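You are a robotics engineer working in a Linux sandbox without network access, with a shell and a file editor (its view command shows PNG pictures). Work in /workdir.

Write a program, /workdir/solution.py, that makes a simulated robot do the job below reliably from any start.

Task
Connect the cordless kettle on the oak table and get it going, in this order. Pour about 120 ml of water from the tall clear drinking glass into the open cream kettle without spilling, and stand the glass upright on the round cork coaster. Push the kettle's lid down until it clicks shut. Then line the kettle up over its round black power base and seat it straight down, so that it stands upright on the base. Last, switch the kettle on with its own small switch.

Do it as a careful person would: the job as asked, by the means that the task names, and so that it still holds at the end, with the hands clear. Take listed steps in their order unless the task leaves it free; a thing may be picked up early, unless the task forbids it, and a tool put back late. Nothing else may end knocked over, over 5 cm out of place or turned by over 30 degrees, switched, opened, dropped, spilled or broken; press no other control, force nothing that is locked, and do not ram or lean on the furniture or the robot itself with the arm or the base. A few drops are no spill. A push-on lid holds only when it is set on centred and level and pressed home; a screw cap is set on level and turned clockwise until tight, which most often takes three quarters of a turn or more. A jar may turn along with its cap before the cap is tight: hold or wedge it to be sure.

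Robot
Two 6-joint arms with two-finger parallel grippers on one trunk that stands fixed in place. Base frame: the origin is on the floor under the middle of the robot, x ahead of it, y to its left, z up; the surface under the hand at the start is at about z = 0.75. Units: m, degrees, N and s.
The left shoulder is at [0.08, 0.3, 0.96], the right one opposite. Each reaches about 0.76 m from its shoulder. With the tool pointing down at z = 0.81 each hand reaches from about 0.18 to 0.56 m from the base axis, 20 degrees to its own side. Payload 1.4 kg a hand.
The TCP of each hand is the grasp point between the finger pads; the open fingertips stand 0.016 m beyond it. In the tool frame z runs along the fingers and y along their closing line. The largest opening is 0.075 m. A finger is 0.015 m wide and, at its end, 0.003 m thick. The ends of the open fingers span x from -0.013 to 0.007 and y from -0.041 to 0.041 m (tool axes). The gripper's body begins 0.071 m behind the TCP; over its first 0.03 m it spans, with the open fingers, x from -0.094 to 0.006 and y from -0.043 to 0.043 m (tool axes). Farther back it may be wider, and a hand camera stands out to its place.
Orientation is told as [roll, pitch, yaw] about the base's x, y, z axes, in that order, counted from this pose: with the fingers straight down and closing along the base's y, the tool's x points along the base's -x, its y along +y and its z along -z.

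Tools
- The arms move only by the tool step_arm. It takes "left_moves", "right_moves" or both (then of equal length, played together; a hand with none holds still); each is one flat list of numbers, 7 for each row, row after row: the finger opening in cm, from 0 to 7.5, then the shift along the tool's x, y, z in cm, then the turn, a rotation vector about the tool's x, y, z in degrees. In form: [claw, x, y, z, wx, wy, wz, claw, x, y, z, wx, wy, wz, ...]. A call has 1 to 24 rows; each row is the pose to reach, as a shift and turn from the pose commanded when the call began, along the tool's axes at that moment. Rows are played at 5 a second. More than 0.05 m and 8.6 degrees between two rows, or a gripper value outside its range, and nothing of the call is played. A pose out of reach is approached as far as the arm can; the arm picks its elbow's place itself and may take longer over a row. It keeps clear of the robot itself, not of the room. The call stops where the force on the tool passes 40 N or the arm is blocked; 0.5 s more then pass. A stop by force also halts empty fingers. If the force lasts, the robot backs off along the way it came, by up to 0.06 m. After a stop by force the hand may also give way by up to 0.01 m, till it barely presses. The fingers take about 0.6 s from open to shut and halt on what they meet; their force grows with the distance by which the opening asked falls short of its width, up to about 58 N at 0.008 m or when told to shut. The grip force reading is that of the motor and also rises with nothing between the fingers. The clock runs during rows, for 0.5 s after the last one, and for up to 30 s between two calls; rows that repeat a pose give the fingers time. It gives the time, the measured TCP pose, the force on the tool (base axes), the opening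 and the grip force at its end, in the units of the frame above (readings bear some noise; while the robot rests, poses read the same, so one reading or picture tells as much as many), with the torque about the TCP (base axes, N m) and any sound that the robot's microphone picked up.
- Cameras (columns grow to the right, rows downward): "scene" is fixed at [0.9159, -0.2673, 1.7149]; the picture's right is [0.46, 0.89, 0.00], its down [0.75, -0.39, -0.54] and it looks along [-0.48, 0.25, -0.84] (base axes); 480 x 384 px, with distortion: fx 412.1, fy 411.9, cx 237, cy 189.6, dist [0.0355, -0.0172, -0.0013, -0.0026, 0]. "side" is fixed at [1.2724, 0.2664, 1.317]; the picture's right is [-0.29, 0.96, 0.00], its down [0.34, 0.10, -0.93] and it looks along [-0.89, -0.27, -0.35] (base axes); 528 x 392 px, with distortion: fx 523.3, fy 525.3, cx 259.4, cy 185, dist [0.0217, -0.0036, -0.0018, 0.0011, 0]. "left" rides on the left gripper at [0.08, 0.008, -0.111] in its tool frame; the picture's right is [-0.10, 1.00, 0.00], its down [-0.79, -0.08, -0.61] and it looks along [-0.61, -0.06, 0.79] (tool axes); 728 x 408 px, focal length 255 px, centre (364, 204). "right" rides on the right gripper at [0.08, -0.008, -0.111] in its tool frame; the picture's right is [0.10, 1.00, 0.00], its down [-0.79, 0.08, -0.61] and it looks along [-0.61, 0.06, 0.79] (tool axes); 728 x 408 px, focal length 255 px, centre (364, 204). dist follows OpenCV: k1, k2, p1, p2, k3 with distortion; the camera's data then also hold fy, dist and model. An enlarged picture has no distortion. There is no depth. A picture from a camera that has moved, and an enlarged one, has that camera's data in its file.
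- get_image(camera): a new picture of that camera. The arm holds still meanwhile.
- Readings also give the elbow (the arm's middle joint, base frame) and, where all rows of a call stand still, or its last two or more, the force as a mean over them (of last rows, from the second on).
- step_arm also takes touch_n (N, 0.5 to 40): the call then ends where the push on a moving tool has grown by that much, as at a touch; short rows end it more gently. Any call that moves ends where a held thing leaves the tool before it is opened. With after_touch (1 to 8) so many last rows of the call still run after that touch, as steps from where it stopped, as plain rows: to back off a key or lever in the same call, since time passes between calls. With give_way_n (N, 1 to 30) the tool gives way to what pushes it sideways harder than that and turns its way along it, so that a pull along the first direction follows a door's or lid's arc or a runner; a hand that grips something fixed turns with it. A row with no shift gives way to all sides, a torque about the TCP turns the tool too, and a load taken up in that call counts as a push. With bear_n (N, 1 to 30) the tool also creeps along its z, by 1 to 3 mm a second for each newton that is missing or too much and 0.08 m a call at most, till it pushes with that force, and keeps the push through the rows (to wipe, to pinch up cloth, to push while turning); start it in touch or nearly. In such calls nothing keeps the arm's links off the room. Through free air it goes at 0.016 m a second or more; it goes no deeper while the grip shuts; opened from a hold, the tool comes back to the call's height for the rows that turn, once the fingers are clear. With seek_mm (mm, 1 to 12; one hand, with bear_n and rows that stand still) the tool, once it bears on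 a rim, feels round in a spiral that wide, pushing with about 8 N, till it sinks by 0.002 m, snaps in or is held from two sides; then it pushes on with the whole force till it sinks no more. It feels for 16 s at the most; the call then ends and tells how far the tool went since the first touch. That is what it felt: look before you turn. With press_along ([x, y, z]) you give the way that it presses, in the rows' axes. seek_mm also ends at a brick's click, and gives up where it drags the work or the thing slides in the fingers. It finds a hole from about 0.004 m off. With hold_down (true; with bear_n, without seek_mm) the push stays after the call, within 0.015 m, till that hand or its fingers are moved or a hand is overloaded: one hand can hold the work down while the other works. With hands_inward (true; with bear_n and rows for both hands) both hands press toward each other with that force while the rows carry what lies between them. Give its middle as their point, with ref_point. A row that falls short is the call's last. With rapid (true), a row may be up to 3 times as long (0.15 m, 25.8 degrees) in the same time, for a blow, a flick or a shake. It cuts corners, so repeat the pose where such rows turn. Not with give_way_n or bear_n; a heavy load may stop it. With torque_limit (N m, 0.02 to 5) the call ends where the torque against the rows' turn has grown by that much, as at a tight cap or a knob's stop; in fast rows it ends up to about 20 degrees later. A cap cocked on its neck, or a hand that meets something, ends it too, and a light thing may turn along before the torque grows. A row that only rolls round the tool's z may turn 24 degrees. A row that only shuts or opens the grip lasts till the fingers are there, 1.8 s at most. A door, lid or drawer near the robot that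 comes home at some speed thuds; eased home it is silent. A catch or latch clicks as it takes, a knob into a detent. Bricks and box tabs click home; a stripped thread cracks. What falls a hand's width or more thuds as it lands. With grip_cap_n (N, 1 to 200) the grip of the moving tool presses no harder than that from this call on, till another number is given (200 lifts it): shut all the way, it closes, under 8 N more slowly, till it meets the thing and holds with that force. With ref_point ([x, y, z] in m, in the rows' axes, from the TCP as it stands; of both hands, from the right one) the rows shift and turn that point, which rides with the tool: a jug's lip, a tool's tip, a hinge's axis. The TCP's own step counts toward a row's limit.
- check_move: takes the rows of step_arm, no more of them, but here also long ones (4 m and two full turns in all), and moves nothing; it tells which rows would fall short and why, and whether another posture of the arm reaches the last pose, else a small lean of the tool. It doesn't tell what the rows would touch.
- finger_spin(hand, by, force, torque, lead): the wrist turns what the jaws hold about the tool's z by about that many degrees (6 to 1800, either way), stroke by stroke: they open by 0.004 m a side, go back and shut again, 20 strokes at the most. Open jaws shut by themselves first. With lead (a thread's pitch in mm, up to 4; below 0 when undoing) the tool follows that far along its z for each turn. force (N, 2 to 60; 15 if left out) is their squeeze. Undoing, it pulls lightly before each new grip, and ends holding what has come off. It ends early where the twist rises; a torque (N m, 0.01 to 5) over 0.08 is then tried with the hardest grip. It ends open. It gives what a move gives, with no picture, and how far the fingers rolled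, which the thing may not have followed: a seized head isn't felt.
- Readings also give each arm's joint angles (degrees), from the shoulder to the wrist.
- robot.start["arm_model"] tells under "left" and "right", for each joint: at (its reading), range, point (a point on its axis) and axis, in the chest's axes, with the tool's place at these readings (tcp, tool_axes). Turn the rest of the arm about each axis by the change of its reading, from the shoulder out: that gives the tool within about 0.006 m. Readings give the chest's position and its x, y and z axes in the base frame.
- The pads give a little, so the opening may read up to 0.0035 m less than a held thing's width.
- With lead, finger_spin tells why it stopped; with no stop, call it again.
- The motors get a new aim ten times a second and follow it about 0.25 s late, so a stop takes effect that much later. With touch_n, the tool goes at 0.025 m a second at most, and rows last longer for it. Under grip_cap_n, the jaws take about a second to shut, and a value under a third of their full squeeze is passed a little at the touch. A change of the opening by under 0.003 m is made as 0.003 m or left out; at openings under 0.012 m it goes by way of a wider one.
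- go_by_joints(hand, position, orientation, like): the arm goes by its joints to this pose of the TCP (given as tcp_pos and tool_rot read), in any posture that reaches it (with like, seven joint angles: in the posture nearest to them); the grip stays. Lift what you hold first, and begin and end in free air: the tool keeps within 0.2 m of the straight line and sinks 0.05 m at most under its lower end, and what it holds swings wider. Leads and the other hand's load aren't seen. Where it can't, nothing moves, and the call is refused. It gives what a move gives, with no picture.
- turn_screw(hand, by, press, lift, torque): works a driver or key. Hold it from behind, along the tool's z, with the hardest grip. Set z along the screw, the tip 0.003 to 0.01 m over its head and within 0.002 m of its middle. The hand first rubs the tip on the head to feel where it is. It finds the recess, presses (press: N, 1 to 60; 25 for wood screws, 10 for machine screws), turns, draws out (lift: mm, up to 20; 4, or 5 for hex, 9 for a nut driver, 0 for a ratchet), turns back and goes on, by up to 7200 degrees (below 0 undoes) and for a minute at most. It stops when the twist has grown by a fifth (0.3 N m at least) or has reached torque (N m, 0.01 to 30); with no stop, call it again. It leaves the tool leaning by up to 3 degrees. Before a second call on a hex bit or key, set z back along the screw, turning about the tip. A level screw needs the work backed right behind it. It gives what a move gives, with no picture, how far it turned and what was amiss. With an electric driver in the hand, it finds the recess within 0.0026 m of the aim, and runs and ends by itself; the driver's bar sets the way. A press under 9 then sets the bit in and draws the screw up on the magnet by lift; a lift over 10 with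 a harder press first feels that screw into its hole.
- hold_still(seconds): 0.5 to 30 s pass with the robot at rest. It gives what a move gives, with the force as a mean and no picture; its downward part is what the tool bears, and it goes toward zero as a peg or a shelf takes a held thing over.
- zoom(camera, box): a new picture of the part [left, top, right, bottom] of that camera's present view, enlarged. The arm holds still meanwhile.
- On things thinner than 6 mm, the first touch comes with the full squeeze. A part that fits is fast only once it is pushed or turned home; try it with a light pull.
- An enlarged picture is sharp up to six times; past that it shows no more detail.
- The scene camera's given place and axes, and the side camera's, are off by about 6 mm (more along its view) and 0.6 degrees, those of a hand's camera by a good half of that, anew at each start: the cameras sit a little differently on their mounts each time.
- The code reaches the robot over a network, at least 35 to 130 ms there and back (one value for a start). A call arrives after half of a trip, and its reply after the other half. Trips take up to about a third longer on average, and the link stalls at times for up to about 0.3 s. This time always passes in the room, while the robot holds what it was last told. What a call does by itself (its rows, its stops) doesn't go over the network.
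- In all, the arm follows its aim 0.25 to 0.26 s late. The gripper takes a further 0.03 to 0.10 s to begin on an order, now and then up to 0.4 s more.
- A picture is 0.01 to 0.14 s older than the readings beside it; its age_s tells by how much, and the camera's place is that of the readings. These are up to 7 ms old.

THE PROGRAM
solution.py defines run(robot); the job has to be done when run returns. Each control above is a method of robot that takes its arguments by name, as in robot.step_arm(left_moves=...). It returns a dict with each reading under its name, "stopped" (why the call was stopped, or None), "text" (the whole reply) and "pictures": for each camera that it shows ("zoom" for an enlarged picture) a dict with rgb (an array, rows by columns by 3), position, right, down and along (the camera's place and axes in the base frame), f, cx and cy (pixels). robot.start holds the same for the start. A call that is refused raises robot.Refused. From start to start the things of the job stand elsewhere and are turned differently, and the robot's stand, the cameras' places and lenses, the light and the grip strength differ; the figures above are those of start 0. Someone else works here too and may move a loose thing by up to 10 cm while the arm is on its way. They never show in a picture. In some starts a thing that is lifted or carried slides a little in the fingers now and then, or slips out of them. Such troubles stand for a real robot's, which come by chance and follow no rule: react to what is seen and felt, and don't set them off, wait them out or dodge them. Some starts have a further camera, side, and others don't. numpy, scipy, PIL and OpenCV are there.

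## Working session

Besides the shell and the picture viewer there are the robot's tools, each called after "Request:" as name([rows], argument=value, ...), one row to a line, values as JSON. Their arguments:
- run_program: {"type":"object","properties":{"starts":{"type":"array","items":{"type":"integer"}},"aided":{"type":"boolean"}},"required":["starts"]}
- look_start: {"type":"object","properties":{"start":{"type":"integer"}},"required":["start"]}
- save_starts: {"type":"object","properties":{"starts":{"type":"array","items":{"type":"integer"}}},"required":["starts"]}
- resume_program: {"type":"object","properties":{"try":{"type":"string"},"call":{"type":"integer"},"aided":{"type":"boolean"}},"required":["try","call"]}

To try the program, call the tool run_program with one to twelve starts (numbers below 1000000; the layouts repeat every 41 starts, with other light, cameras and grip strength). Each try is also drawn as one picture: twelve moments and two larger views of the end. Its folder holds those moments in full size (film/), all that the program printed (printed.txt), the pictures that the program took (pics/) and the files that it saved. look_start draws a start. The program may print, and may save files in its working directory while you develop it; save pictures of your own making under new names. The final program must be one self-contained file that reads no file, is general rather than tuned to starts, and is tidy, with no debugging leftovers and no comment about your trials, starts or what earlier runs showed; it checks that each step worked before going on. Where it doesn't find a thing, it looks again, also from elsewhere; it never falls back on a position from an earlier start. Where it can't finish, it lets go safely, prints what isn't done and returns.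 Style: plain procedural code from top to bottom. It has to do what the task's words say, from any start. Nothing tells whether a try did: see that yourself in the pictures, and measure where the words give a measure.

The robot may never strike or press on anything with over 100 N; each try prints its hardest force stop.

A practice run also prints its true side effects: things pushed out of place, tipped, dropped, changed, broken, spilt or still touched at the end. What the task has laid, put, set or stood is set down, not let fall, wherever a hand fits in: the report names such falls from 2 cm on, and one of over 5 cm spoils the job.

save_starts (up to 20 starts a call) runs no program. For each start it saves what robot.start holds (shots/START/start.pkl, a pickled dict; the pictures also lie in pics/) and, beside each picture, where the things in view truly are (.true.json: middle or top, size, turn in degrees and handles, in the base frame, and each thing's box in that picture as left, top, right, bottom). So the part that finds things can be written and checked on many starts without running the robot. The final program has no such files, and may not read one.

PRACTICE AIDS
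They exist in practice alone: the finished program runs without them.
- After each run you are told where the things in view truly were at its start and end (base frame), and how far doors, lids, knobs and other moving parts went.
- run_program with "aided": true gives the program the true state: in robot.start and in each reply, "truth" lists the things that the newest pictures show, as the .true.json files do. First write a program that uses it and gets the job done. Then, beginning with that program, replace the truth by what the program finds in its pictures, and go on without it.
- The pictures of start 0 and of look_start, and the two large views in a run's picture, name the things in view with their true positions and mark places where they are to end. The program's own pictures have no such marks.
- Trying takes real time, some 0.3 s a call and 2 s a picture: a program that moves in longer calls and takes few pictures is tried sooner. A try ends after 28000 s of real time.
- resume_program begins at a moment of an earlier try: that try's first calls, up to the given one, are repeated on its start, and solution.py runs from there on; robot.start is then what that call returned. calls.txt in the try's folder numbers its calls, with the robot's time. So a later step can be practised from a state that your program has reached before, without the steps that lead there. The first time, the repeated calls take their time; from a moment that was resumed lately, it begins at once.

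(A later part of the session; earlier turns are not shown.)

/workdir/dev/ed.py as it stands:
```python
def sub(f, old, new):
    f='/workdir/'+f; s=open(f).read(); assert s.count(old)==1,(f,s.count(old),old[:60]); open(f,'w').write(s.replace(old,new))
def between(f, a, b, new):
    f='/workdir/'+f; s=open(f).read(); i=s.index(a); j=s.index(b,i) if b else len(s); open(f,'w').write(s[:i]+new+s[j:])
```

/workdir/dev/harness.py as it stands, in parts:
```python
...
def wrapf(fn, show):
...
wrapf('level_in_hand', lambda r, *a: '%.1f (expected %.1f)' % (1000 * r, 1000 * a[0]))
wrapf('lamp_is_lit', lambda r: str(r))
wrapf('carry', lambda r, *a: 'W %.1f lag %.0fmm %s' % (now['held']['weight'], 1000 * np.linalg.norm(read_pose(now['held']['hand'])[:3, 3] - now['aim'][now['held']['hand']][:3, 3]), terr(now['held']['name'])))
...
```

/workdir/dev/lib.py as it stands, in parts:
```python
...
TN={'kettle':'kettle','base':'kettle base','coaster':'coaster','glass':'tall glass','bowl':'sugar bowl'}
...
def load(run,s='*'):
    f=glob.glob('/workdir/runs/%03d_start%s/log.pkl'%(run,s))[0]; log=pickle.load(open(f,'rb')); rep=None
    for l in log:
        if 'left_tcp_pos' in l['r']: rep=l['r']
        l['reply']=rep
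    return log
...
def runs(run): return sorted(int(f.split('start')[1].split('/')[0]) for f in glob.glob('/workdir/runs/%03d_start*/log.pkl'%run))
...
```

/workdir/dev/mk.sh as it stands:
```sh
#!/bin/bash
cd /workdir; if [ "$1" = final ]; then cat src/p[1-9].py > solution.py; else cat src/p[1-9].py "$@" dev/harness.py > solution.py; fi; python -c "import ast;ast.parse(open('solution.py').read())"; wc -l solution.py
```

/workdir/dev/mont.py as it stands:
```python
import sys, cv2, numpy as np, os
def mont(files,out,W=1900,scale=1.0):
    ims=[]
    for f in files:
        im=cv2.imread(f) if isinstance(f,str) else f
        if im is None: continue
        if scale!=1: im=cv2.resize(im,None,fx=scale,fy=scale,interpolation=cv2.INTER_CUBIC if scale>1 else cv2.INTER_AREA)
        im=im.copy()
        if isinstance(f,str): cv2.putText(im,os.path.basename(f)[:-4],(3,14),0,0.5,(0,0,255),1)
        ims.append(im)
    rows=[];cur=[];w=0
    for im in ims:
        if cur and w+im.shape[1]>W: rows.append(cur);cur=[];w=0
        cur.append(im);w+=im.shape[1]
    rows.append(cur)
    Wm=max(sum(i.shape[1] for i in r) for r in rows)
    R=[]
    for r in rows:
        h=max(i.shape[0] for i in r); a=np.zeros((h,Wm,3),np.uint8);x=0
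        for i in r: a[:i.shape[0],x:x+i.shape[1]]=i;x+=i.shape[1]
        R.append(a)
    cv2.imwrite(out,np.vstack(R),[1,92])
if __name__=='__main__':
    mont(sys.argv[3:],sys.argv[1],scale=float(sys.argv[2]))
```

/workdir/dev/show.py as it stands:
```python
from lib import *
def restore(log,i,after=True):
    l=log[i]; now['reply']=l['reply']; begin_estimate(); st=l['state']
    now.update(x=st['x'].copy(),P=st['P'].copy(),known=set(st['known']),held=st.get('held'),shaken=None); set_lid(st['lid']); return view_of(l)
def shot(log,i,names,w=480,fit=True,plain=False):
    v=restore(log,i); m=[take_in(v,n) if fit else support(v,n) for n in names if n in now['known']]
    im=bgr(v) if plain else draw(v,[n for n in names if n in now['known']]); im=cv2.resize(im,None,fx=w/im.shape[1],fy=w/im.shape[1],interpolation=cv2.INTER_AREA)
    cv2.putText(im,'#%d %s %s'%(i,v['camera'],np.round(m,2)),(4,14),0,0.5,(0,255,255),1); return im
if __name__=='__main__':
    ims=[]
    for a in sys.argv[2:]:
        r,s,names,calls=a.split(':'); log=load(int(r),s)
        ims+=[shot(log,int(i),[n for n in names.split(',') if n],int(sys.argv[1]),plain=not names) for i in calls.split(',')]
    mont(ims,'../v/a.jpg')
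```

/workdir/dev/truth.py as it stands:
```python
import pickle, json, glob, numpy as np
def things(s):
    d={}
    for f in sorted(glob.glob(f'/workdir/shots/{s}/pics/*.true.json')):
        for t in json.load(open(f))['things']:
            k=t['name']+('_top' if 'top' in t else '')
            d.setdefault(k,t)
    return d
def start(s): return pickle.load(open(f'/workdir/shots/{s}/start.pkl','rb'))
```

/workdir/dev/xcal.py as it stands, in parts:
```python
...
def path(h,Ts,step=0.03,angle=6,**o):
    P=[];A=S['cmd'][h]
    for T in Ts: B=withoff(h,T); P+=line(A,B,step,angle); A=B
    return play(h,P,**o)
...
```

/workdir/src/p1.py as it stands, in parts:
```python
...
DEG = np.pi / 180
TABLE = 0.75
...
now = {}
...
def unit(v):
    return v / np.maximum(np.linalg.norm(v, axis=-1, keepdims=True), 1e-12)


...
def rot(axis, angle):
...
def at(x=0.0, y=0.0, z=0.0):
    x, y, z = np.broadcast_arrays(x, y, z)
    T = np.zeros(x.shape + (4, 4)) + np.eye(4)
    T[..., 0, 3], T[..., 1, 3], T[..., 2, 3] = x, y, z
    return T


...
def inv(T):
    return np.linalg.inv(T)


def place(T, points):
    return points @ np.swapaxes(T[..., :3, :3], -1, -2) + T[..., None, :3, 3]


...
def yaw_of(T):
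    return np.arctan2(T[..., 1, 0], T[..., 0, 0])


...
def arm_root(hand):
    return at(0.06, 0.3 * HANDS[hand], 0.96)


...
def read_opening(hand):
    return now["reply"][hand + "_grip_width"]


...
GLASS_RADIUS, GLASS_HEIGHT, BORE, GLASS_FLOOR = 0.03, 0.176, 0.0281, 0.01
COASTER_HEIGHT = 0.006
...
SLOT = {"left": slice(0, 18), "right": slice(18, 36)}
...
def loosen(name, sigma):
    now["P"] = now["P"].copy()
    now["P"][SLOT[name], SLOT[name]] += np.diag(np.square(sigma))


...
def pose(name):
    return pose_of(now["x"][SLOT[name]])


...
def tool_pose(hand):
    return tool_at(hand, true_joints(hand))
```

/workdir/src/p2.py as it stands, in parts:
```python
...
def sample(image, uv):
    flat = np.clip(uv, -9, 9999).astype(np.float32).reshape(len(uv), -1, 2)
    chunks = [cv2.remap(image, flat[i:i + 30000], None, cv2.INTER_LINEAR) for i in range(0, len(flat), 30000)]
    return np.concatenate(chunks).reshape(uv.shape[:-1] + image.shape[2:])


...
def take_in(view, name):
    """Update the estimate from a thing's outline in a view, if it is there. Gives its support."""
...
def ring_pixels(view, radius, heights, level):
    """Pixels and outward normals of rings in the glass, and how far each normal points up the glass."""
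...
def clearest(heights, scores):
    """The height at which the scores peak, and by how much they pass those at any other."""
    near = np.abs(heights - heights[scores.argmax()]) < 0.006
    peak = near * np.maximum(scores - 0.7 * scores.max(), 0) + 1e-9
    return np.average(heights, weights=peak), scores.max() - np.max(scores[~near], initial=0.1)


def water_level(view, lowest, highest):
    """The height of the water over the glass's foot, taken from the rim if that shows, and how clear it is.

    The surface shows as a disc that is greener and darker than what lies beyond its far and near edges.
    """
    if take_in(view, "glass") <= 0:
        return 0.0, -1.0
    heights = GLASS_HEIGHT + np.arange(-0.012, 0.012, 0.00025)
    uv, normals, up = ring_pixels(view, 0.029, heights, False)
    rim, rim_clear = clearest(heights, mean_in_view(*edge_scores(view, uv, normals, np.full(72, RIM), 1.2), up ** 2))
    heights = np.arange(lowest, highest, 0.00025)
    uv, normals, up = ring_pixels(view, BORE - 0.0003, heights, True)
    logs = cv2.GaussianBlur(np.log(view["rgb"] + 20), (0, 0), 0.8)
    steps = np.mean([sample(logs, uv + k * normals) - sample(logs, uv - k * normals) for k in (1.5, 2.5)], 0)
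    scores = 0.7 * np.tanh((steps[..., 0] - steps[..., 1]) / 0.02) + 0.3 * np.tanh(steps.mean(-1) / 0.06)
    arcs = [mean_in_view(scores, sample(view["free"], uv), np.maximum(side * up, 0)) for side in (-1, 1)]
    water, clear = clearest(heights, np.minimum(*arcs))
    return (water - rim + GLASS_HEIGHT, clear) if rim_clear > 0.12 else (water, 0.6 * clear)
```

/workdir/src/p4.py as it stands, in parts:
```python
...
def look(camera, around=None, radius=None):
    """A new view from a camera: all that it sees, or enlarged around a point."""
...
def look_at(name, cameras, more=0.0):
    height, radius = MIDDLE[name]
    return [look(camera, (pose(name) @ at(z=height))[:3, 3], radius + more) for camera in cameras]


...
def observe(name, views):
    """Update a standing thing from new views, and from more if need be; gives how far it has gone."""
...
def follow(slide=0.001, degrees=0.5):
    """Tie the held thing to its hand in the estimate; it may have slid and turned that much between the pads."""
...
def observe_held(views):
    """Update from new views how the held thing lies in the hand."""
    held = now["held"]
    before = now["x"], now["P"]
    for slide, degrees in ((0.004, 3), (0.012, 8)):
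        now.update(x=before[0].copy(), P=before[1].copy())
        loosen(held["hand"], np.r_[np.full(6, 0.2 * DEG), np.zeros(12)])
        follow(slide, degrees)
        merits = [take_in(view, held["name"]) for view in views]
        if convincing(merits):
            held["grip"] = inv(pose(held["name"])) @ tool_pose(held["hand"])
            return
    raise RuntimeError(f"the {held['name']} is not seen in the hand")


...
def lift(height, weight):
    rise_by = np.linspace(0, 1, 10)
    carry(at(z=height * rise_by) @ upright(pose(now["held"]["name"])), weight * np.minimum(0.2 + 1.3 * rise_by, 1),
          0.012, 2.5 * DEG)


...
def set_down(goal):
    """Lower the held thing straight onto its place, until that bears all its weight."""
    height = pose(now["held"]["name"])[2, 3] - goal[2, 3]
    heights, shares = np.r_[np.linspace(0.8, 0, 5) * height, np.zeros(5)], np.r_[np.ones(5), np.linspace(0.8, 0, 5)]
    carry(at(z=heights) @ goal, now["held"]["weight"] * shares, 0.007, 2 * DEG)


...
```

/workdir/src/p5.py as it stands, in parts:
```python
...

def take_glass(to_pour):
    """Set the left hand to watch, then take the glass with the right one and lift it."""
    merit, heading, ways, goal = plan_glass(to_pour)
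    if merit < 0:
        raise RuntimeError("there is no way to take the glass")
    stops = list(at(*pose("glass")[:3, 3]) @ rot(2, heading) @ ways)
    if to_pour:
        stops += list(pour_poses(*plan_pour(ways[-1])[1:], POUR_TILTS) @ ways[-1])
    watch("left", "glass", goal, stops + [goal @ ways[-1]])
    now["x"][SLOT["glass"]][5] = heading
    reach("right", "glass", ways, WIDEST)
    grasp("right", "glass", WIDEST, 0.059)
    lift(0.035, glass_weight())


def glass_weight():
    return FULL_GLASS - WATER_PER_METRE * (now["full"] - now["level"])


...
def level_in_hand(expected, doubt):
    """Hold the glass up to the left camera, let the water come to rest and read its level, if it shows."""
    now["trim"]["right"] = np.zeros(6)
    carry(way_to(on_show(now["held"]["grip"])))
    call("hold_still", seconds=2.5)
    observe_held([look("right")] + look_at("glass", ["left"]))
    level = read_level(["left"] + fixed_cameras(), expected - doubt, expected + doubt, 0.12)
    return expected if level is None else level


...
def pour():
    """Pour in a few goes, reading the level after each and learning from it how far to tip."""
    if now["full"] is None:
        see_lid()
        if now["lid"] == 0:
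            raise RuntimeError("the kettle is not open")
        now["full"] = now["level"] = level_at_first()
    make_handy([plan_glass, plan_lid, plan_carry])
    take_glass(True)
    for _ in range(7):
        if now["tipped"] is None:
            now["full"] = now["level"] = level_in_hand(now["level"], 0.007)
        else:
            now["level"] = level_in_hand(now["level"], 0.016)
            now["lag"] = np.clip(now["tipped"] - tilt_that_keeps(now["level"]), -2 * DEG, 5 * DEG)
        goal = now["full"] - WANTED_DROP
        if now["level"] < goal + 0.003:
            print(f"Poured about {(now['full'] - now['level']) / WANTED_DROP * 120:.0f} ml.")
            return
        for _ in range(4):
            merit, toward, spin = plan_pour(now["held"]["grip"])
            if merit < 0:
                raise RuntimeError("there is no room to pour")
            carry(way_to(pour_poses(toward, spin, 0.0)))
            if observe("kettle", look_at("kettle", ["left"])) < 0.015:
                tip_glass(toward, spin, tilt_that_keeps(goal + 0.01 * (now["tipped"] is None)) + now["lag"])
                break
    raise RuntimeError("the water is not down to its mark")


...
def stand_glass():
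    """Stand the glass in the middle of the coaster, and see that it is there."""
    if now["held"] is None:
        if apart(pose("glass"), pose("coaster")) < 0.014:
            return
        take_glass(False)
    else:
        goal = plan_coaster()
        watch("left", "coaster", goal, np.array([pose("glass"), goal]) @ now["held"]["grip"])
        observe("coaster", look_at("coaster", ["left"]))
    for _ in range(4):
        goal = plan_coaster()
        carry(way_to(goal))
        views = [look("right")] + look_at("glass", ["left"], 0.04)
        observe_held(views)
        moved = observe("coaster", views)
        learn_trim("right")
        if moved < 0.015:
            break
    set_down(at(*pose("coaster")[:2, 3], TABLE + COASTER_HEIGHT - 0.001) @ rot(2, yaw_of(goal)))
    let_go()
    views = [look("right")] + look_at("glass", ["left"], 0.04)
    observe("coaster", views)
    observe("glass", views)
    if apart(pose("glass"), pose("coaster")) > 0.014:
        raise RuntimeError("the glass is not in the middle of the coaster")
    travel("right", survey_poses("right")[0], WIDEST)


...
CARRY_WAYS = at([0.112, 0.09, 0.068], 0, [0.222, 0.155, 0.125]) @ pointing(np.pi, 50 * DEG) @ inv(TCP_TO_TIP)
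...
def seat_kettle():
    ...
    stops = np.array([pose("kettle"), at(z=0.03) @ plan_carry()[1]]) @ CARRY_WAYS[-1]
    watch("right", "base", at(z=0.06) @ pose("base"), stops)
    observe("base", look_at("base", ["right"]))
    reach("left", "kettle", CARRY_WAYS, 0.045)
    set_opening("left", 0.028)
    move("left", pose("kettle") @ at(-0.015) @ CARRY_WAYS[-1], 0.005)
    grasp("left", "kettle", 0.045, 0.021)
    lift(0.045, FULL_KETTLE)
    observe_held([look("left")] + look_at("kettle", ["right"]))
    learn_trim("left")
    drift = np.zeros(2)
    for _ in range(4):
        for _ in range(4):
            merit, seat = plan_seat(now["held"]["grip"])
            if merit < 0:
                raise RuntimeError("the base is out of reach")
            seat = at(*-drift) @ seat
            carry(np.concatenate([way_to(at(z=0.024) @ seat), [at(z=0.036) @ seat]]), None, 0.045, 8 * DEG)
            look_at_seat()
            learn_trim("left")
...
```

View /workdir/v/a.jpg

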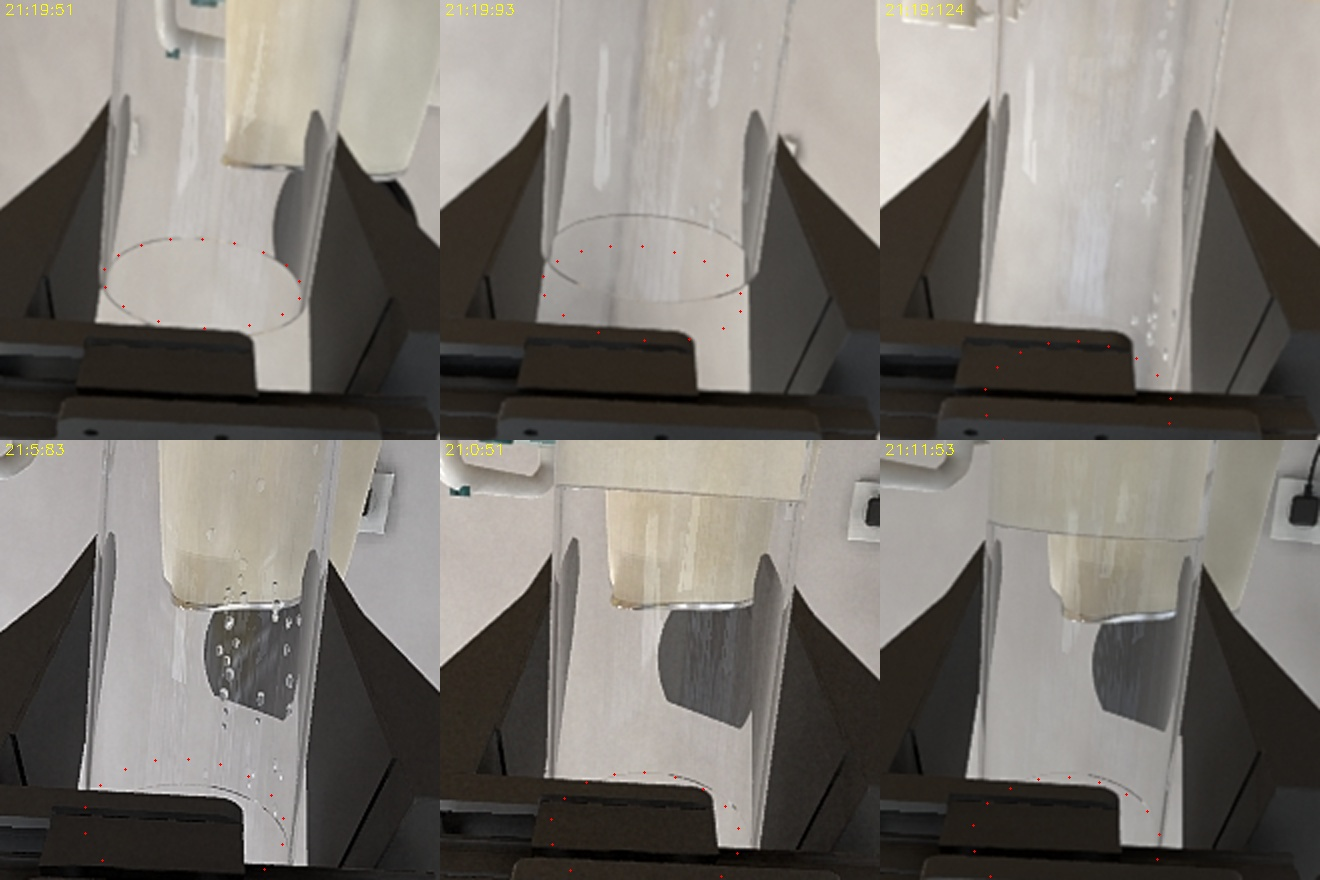

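```bash
cd /workdir/dev; cat > tq.py <<'E'
from lib import *
# true motion of a held thing relative to the tool, call by call
for f in sorted(glob.glob('/workdir/runs/0%s*/log.pkl'%sys.argv[1]))+sum([sorted(glob.glob('/workdir/runs/0%s*/log.pkl'%a)) for a in sys.argv[2:]],[]):
    run,s=f.split('/')[-2].split('_start'); log=load(int(run),s); last={}
    for i,l in enumerate(log):
        if l['name']!='step_arm' or 'state' not in l: continue
        now['reply']=l['reply']; now['x']=l['state']['x']
        for hand,name in (('right','glass'),('left','kettle')):
            t=l['truth'].get(TN[name])
            if t is None or t['n']!=i: continue
            T=tool_pose(hand); c=np.array(t['centre']); w=read_opening(hand)
            p=place(inv(T),c[None])[0]
            ok=np.linalg.norm(p)<(0.07 if name=='glass' else 0.1) and abs(w-(0.059 if name=='glass' else 0.021))<0.004
            up=T[2,:3]
            if ok and hand in last:
                q,j,t0,up0=last[hand]
                d=(p-q)*1000
                if np.linalg.norm(d)>float(5): print(run,s,name,'#%d->%d'%(j,i),d.round(),'tilt',t0,t['tilt'],'tool turned %.1f'%(np.arccos(np.clip(up@up0,-1,1))/DEG),'foot',t['foot_top_z'][0])
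            if ok: last[hand]=(p,i,t['tilt'],up)
            else: last.pop(hand,None)
E
python tq.py 21 18 16 | head -50; grep -E "carry" ../runs/021_start5/trace.txt | sed -n 5,20p | cut -c1-140; python - <<'E'
import pickle
l=pickle.load(open('/workdir/runs/021_start5/log.pkl','rb'))
print(l[80]['truth']['tall glass'])
E
```

```text
021 0 glass #48->49 [  0. -12.   2.] tilt 1 1 tool turned 0.0 foot 0.801
021 0 glass #49->54 [-4. -2. -5.] tilt 1 0 tool turned 1.7 foot 0.836
021 0 glass #54->56 [12. -3. -7.] tilt 0 72 tool turned 71.9 foot 0.931
021 0 glass #59->62 [-16.   5.   9.] tilt 84 1 tool turned 83.5 foot 0.842
021 0 glass #62->63 [7. 1. 4.] tilt 1 1 tool turned 1.6 foot 0.803
021 0 glass #63->68 [-4. -1. -4.] tilt 1 2 tool turned 1.1 foot 0.833
021 0 glass #68->72 [10. -5. -7.] tilt 2 80 tool turned 80.0 foot 0.96
021 0 glass #75->78 [-13.   8.   7.] tilt 85 2 tool turned 84.8 foot 0.839
021 0 glass #78->79 [5. 0. 3.] tilt 2 2 tool turned 1.6 foot 0.803
021 0 glass #84->86 [-4. 11. -2.] tilt 2 3 tool turned 1.7 foot 0.792
021 0 kettle #128->131 [-6. -1.  1.] tilt 2 0 tool turned 1.4 foot 0.805
021 1 kettle #52->53 [-1. -0.  5.] tilt 0 0 tool turned 2.0 foot 0.75
021 1 glass #70->71 [  5. -20.  -5.] tilt 1 0 tool turned 0.9 foot 0.809
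021 1 glass #76->78 [5. 9. 9.] tilt 2 72 tool turned 72.7 foot 0.93
021 1 glass #81->84 [ -4.  -7. -10.] tilt 83 2 tool turned 83.6 foot 0.837
021 1 glass #90->92 [ 2.  9. 10.] tilt 2 79 tool turned 79.9 foot 0.953
021 1 glass #97->100 [-3. -8. -9.] tilt 85 1 tool turned 85.6 foot 0.835
021 1 glass #106->108 [-3. 10.  8.] tilt 2 1 tool turned 0.5 foot 0.78
021 1 kettle #150->153 [ -3. -19.  -1.] tilt 2 1 tool turned 1.6 foot 0.804
021 10 glass #50->55 [ 2. -4. -2.] tilt 1 1 tool turned 1.2 foot 0.833
021 10 glass #55->57 [2. 4. 6.] tilt 1 73 tool turned 72.6 foot 0.929
021 10 glass #60->63 [-2. -3. -5.] tilt 85 1 tool turned 83.9 foot 0.838
021 10 glass #64->69 [ 4. -2. -2.] tilt 0 1 tool turned 0.9 foot 0.834
021 10 glass #69->71 [1. 4. 7.] tilt 1 81 tool turned 80.8 foot 0.953
021 10 kettle #128->131 [ 4. -6. -5.] tilt 2 1 tool turned 2.0 foot 0.809
021 11 kettle #31->32 [-1.  2.  5.] tilt 0 0 tool turned 3.2 foot 0.749
021 11 glass #56->60 [-8.  2.  0.] tilt 0 72 tool turned 72.2 foot 0.93
021 11 glass #63->66 [ 6. -0.  3.] tilt 84 1 tool turned 83.4 foot 0.835
021 11 glass #72->74 [-8.  1.  0.] tilt 0 80 tool turned 80.1 foot 0.952
021 11 glass #77->80 [6. 0. 3.] tilt 85 1 tool turned 84.5 foot 0.833
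021 11 kettle #129->132 [ 1. -5. -5.] tilt 3 1 tool turned 1.6 foot 0.81
021 12 kettle #30->31 [-0. -9.  1.] tilt 0 0 tool turned 1.6 foot 0.749
021 12 glass #48->49 [ 4. -7. -9.] tilt 0 0 tool turned 1.0 foot 0.81
021 12 glass #49->54 [-0. -4. -6.] tilt 0 1 tool turned 1.8 foot 0.833
021 12 glass #54->58 [13.  2.  6.] tilt 1 72 tool turned 71.7 foot 0.935
021 12 glass #63->66 [-14.   0.  -6.] tilt 84 1 tool turned 83.4 foot 0.837
021 12 glass #72->76 [-5.  6.  7.] tilt 1 2 tool turned 1.8 foot 0.787
021 12 kettle #118->121 [ 5. -8. -7.] tilt 2 1 tool turned 1.4 foot 0.808
021 19 glass #47->48 [38.  2. 13.] tilt 1 1 tool turned 1.7 foot 0.75
021 19 glass #49->56 [-3. -4. -1.] tilt 2 1 tool turned 2.5 foot 0.804
021 19 glass #56->58 [4. 2. 3.] tilt 1 72 tool turned 72.0 foot 0.914
021 19 glass #61->64 [-6.  0. -1.] tilt 85 1 tool turned 84.4 foot 0.807
021 19 glass #64->65 [5. 0. 3.] tilt 1 2 tool turned 1.3 foot 0.773
021 19 glass #72->74 [ 8. -3. -1.] tilt 3 81 tool turned 79.7 foot 0.96
021 19 glass #77->80 [-10.   3.   3.] tilt 88 3 tool turned 86.2 foot 0.811
021 19 glass #80->81 [7. 2. 2.] tilt 3 2 tool turned 1.4 foot 0.774
021 19 glass #92->95 [-9. -3. -0.] tilt 2 5 tool turned 3.3 foot 0.755
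021 3 kettle #47->48 [  3. -13. -10.] tilt 0 0 tool turned 2.4 foot 0.75
021 3 glass #71->73 [-1.  4.  3.] tilt 1 72 tool turned 72.6 foot 0.934
021 3 glass #76->79 [ 1. -3. -4.] tilt 84 1 tool turned 84.0 foot 0.837
#67 111s carry W 4.7 lag 24mm est [ 0.417 -0.169  0.812] y60 t0.8 | true err [-4.  1.] foot 0.811 y-90 t0.0 age 0
#72 118s carry W 4.7 lag 29mm est [ 0.541 -0.097  0.836] y71 t0.8 | true err [-5.  0.] foot 0.824 y-83 t1.0 age 0
#74 122s carry W 4.7 lag 32mm est [ 0.568 -0.159  0.967] y43 t71.7 | true err [-9.  4.] foot 0.918 y-108 t71.0 age 0
#75 126s carry W 3.5 lag 28mm est [ 0.567 -0.161  0.992] y34 t82.3 | true err [-10.   3.] foot 0.943 y-126 t81.0 age 0
#77 128s carry W 3.5 lag 27mm est [ 0.567 -0.162  0.997] y32 t83.5 | true err [-10.   3.] foot 0.947 y-130 t82.0 age 0
#80 137s carry W 3.8 lag 18mm est [ 0.541 -0.096  0.838] y71 t1.1 | true err [-5. -5.] foot 0.822 y-83 t7.0 age 0
#81 139s carry W 3.8 lag 22mm est [ 0.41  -0.168  0.81 ] y60 t0.3 | true err [-5. -6.] foot 0.796 y-94 t6.0 age 0
#86 145s carry W 3.8 lag 24mm est [ 0.54  -0.099  0.836] y61 t1.0 | true err [-6.  2.] foot 0.827 y-93 t2.0 age 0
#88 150s carry W 3.8 lag 24mm est [ 0.568 -0.164  0.986] y34 t78.7 | true err [-10.   2.] foot 0.937 y-133 t78.0 age 0
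#89 152s carry W 3.5 lag 24mm est [ 0.568 -0.163  1.004] y29 t85.2 | true err [-10.   2.] foot 0.955 y-143 t85.0 age 0
#91 155s carry W 3.5 lag 22mm est [ 0.569 -0.161  1.008] y29 t85.7 | true err [-11.   3.] foot 0.959 y-144 t85.0 age 0
#94 163s carry W 3.5 lag 18mm est [ 0.543 -0.098  0.839] y61 t1.4 | true err [-5. -1.] foot 0.830 y-93 t2.0 age 0
#95 166s carry W 3.5 lag 21mm est [ 0.411 -0.17   0.809] y60 t0.3 | true err [-5. -3.] foot 0.803 y-94 t1.0 age 0
#102 176s carry W 3.5 lag 28mm est [ 0.615 -0.224  0.792] y33 t1.3 | true err [-3.  1.] foot 0.784 y-121 t1.0 age 0
#105 179s carry W 0.0 lag 10mm est [ 0.618 -0.229  0.758] y31 t0.1 | true err [-5.  1.] foot 0.756 y-123 t0.0 age 0
#143 226s carry W 11.3 lag 72mm est [0.475 0.021 0.781] y92 t1.4 | true err [-4. -0.] foot 0.773 y92 t2.0 age 0
{'name': 'tall glass', 'centre': [0.545, -0.091, 0.914], 'size': [0.06, 0.06, 0.176], 'yaw': -83.0, 'tilt': 7, 'foot_top_z': [0.822, 1.006], 'n': 80}
```

```bash
cd /workdir/dev; cat > tr.py <<'E'
from show import *
def rim_in_hand(view,k=2.0,s=0.02,bl=0.6):
    heights = now["held"]["grip"][2, 3] + np.arange(0.012, 0.074, 0.0005)
    uv, normals, up = ring_pixels(view, 0.029, heights, False)
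    light = cv2.GaussianBlur(np.log(view["rgb"] + 20).mean(-1), (0, 0), bl)
    a, b, c = [sample(light, uv + j * normals) for j in (-k, 0, k)]
    ridge = np.maximum(np.minimum(a, c) - b, b - np.maximum(a, c))
    w=np.maximum(-up,0)**2
    sc=(np.tanh(np.maximum(ridge,0)/s)*w).sum(1)/w.sum(1)
    return clearest(heights,sc)+(sc.max(),)
for run in map(int,sys.argv[1:]):
 for s in runs(run):
  log=load(run,s); out=[]
  for i,l in enumerate(log):
    h=l.get('state',{}).get('held')
    if l['name']=='get_image' and h and h['name']=='glass' and l['kw']['camera']=='right':
        v=restore(log,i); follow(0.004,3); m=take_in(v,'glass'); now['held']=dict(h,grip=inv(pose('glass'))@tool_pose('right'))
        r,c,mx=rim_in_hand(v); g=now['held']['grip'][2,3]
        t=l['truth'].get('tall glass')
        out.append('%d: m%.1f grip %.0f (t %.0f) c%.2f/%.2f'%(i,m,1000*(g+GLASS_HEIGHT-r),1000*(g+pose('glass')[2,3]-t['foot_top_z'][0]) if t else 0,c,mx))
  print(run,s,' | '.join(out))
E
python tr.py 21 18 16
```

```text
21 0 51: m0.0 grip 103 (t 106) c0.13/0.36 | 65: m0.4 grip 103 (t 107) c0.11/0.40 | 81: m0.0 grip 103 (t 108) c0.06/0.38 | 87: m0.0 grip 103 (t 103) c0.29/0.49
21 1 73: m0.0 grip 103 (t 107) c0.32/0.50 | 87: m0.5 grip 162 (t 108) c0.11/0.36 | 103: m0.5 grip 103 (t 108) c0.01/0.27 | 109: m0.5 grip 103 (t 109) c0.23/0.44
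21 3 68: m0.0 grip 162 (t 103) c0.05/0.26 | 82: m0.0 grip 154 (t 103) c0.04/0.28 | 96: m0.0 grip 152 (t 103) c0.00/0.25 | 110: m0.0 grip 149 (t 103) c0.00/0.21 | 116: m0.0 grip 155 (t 104) c0.02/0.21
21 5 69: m0.0 grip 159 (t 103) c0.01/0.23 | 83: m0.0 grip 162 (t 113) c0.01/0.28 | 97: m0.6 grip 105 (t 109) c0.25/0.66 | 103: m0.3 grip 105 (t 111) c0.39/0.62
21 10 52: m0.0 grip 161 (t 102) c0.08/0.26 | 66: m0.0 grip 143 (t 102) c0.00/0.24 | 80: m0.0 grip 163 (t 102) c0.06/0.28 | 86: m0.0 grip 162 (t 104) c0.01/0.15
21 11 53: m0.5 grip 162 (t 103) c0.08/0.27 | 69: m0.5 grip 161 (t 101) c0.08/0.29 | 83: m0.5 grip 162 (t 101) c0.14/0.31 | 89: m0.4 grip 106 (t 104) c0.01/0.14
21 12 51: m0.0 grip 162 (t 100) c0.04/0.30 | 69: m0.0 grip 161 (t 102) c0.05/0.33 | 77: m0.0 grip 103 (t 101) c0.20/0.38
21 19 51: m0.4 grip 139 (t 141) c0.41/0.60 | 67: m0.5 grip 143 (t 142) c0.30/0.63 | 83: m0.0 grip 147 (t 145) c0.33/0.61 | 93: m0.3 grip 148 (t 140) c0.38/0.65 | 124: m0.4 grip 108 (t 102) c0.04/0.17
18 0 39: m0.0 grip 147 (t 99) c0.02/0.21
18 1 
18 4 59: m0.0 grip 104 (t 98) c0.02/0.13 | 75: m0.0 grip 103 (t 99) c0.03/0.18 | 91: m0.0 grip 140 (t 99) c0.01/0.17 | 99: m0.0 grip 117 (t 103) c0.01/0.12
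18 5 72: m0.0 grip 103 (t 103) c0.04/0.24 | 88: m0.0 grip 162 (t 104) c0.06/0.27 | 104: m0.0 grip 163 (t 103) c0.01/0.24 | 112: m0.0 grip 103 (t 106) c0.05/0.22
18 6 56: m0.4 grip 158 (t 101) c0.04/0.24 | 70: m0.4 grip 160 (t 101) c0.06/0.24 | 78: m0.5 grip 103 (t 103) c0.17/0.32
18 7 71: m0.4 grip 103 (t 102) c0.01/0.13 | 85: m0.3 grip 103 (t 102) c0.00/0.14 | 101: m0.4 grip 104 (t 109) c0.26/0.37 | 109: m0.4 grip 109 (t 111) c0.14/0.35
18 8 56: m0.0 grip 162 (t 101) c0.05/0.22 | 72: m0.0 grip 151 (t 101) c0.01/0.20 | 89: m0.0 grip 105 (t 101) c0.00/0.21 | 97: m0.0 grip 124 (t 100) c0.02/0.31
18 9 72: m0.5 grip 163 (t 102) c0.07/0.27 | 88: m0.5 grip 162 (t 102) c0.02/0.29 | 108: m0.5 grip 152 (t 102) c0.03/0.25 | 116: m0.4 grip 110 (t 104) c0.01/0.19
16 1 
16 4 
16 5 
16 9 
16 12 
16 15 
16 17 
16 19 
16 20 
16 22 
16 32 
16 38 
```

```bash
cd /workdir/dev; cat > ts.py <<'E'
from show import *
D=[]
for run in (21,18):
 for s in runs(run):
  log=load(run,s)
  for i,l in enumerate(log):
    h=l.get('state',{}).get('held')
    if l['name']=='get_image' and h and h['name']=='glass' and l['kw']['camera']=='right':
        v=restore(log,i); follow(0.004,3); m=take_in(v,'glass'); g=(inv(pose('glass'))@tool_pose('right'))[2,3]
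        heights = g + np.arange(0.012, 0.072, 0.0005)
        uv, normals, up = ring_pixels(v, 0.029, heights, False)
        D.append(((run,s,i),np.log(v["rgb"] + 20).mean(-1),uv,normals,up,heights,g,run==21 and s==19 and i<100))
for bl,k,s,p,lat,tan in [(0.6,2,0.02,2,[0],[0]),(0.6,2,0.02,0.5,[0],[0]),(0.6,2,0.02,0.5,[-3,-1.5,0,1.5,3],[0]),(0.6,2,0.02,0.5,[-3,-1.5,0,1.5,3],[-2,0,2]),(0.8,2.5,0.015,0.5,[-3,-1.5,0,1.5,3],[-2,0,2]),(1.0,3,0.01,0.5,[-3,-1.5,0,1.5,3],[-2,0,2]),(0.8,2.5,0.015,1,[-3,-1.5,0,1.5,3],[-2,0,2]),(0.8,2.5,0.01,1,[-3,0,3],[0])]:
  for dark in (0,1):
    pos=[];neg=[]
    for key,L,uv,n,up,heights,g,ispos in D:
        light=cv2.GaussianBlur(L,(0,0),bl); w=np.maximum(-up,0)**p; sc=[]
        for du in lat:
            a,b,c=[np.mean([sample(light,uv+[du,0]+j*n+t*n[...,::-1]*[1,-1]) for t in tan],0) for j in (-k,0,k)]
            r=np.minimum(a,c)-b
            if not dark: r=np.maximum(r,b-np.maximum(a,c))
            sc.append((np.tanh(np.maximum(r,0)/s)*w).sum(1)/w.sum(1))
        sc=np.max(sc,0); r,c=clearest(heights,sc); grip=g+GLASS_HEIGHT-r
        if ispos: pos.append((sc.max(),c))
        elif grip>0.116: neg.append((sc.max(),c))
    print(bl,k,s,p,len(lat),len(tan),dark,'pos min',np.min(pos,0).round(2),'neg max',np.max(neg,0).round(2))
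E
python ts.py
```

```text
0.6 2 0.02 2 1 1 0 pos min [0.6 0.3] neg max [0.36 0.14]
0.6 2 0.02 2 1 1 1 pos min [0.58 0.37] neg max [0.26 0.1 ]
0.6 2 0.02 0.5 1 1 0 pos min [0.54 0.27] neg max [0.35 0.11]
0.6 2 0.02 0.5 1 1 1 pos min [0.53 0.38] neg max [0.27 0.08]
0.6 2 0.02 0.5 5 1 0 pos min [0.56 0.37] neg max [0.46 0.18]
0.6 2 0.02 0.5 5 1 1 pos min [0.53 0.43] neg max [0.3 0.1]
0.6 2 0.02 0.5 5 3 0 pos min [0.56 0.34] neg max [0.38 0.09]
0.6 2 0.02 0.5 5 3 1 pos min [0.56 0.44] neg max [0.28 0.11]
0.8 2.5 0.015 0.5 5 3 0 pos min [0.54 0.31] neg max [0.44 0.13]
0.8 2.5 0.015 0.5 5 3 1 pos min [0.54 0.44] neg max [0.3  0.08]
1.0 3 0.01 0.5 5 3 0 pos min [0.53 0.33] neg max [0.43 0.1 ]
1.0 3 0.01 0.5 5 3 1 pos min [0.53 0.43] neg max [0.31 0.1 ]
0.8 2.5 0.015 1 5 3 0 pos min [0.56 0.31] neg max [0.43 0.14]
0.8 2.5 0.015 1 5 3 1 pos min [0.56 0.46] neg max [0.3  0.08]
0.8 2.5 0.01 1 3 1 0 pos min [0.61 0.29] neg max [0.48 0.15]
0.8 2.5 0.01 1 3 1 1 pos min [0.6  0.45] neg max [0.38 0.1 ]
```

```bash
cd /workdir/dev; cat > e12.py <<'E'
from ed import *
sub('src/p4.py','''    for slide, degrees in ((0.004, 3), (0.012, 8)):
        now.update(x=before[0].copy(), P=before[1].copy())
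        loosen(held["hand"], np.r_[np.full(6, 0.2 * DEG), np.zeros(12)])
        follow(slide, degrees)
''','''    for drop, slide, degrees in ((0, 0.004, 3), (0.005, 0.012, 8), (0.035, 0.012, 8)):
        now.update(x=before[0].copy(), P=before[1].copy())
        loosen(held["hand"], np.r_[np.full(6, 0.2 * DEG), np.zeros(12)])
        follow(slide, degrees)
        now["x"][SLOT[held["name"]]][2] -= drop
''')
sub('src/p4.py','''            return
    raise RuntimeError(f"the {held['name']} is not seen in the hand")''','''            return
    now.update(x=before[0], P=before[1])
    raise RuntimeError(f"the {held['name']} is not seen in the hand")''')
sub('src/p2.py','''def water_level(''','''def rim_between_fingers(view, lowest, highest):
    """The height at which the holding hand's camera shows the glass's rim, a thin dark line, and how clearly."""
    heights = np.arange(lowest, highest, 0.0005)
    uv, normals, up = ring_pixels(view, 0.029, heights, False)
    light = cv2.GaussianBlur(np.log(view["rgb"] + 20).mean(-1), (0, 0), 0.6)
    scores = []
    for aside in np.arange(-3, 4, 1.5):
        inside, on, outside = [sample(light, uv + [aside, 0] + k * normals) for k in (-2, 0, 2)]
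        darker = np.maximum(np.minimum(inside, outside) - on, 0)
        scores.append(np.average(np.tanh(darker / 0.02), 1, np.maximum(-up, 0)))
    return clearest(heights, np.max(scores, 0))


def water_level(''')
sub('src/p5.py','''def take_glass(to_pour):''','''def look_at_hold(highest=0.128):
    """Correct the grip's height if the right camera shows that the glass has slid down; gives that view."""
    view, held = look("right"), now["held"]
    rim, clear = rim_between_fingers(view, *held["grip"][2, 3] + np.array([0.008, 0.072]))
    if clear > 0.18:
        held["grip"] = at(z=GLASS_HEIGHT - rim) @ held["grip"]
        follow()
    if held["grip"][2, 3] > highest:
        raise RuntimeError("the glass has slid down in the fingers")
    return view


def take_glass(to_pour):''')
sub('src/p5.py','''    lift(0.035, glass_weight())
''','''    lift(0.035, glass_weight())
    look_at_hold()
''')
sub('src/p5.py','''    observe_held([look("right")] + look_at("glass", ["left"]))''','''    observe_held([look_at_hold()] + look_at("glass", ["left"]))''')
sub('src/p5.py','''            if observe("kettle", look_at("kettle", ["left"])) < 0.015:
''','''            look_at_hold()
            if observe("kettle", look_at("kettle", ["left"])) < 0.015:
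''')
sub('src/p5.py','''goal + 0.003:''','''goal + 0.002:''')
sub('src/p5.py','''        views = [look("right")] + look_at("glass", ["left"], 0.04)
        observe_held(views)''','''        views = [look_at_hold(GLASS_HEIGHT)] + look_at("glass", ["left"], 0.04)
        observe_held(views)''')
sub('src/p5.py','''    set_down(at(*pose("coaster")[:2, 3], TABLE + COASTER_HEIGHT - 0.001) @ rot(2, yaw_of(goal)))
''','''    # The soft arm reaches a little farther out as it comes down.
    spot = pose("coaster")[:2, 3] - 0.005 * unit((pose("coaster") - arm_root("right"))[:2, 3])
    set_down(at(*spot, TABLE + COASTER_HEIGHT - 0.001) @ rot(2, yaw_of(goal)))
''')
sub('src/p5.py','''    observe_held([look("left")] + look_at("kettle", ["right"]))
''','''    observe_held([look("left")] + look_at("kettle", ["right"]))
    if now["held"]["grip"][2, 3] > CARRY_WAYS[-1, 2, 3] + 0.018:
        raise RuntimeError("the kettle has slid down in the fingers")
''')
sub('dev/harness.py','''wrapf('lamp_is_lit',''','''wrapf('rim_between_fingers', lambda r, *a: 'grip %.0f clear %.2f' % (1000 * (now['held']['grip'][2, 3] + GLASS_HEIGHT - r[0]), r[1]) if r[1] > 0.12 else None)
wrapf('lamp_is_lit',''')
E
python e12.py; ./mk.sh; python - <<'E'
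import sys; sys.path.insert(0,'/workdir/dev')
from lib import *
print(CARRY_WAYS[-1,:3,3])
E
```

```text
1865 solution.py
[ 0.078 -0.     0.137]
```

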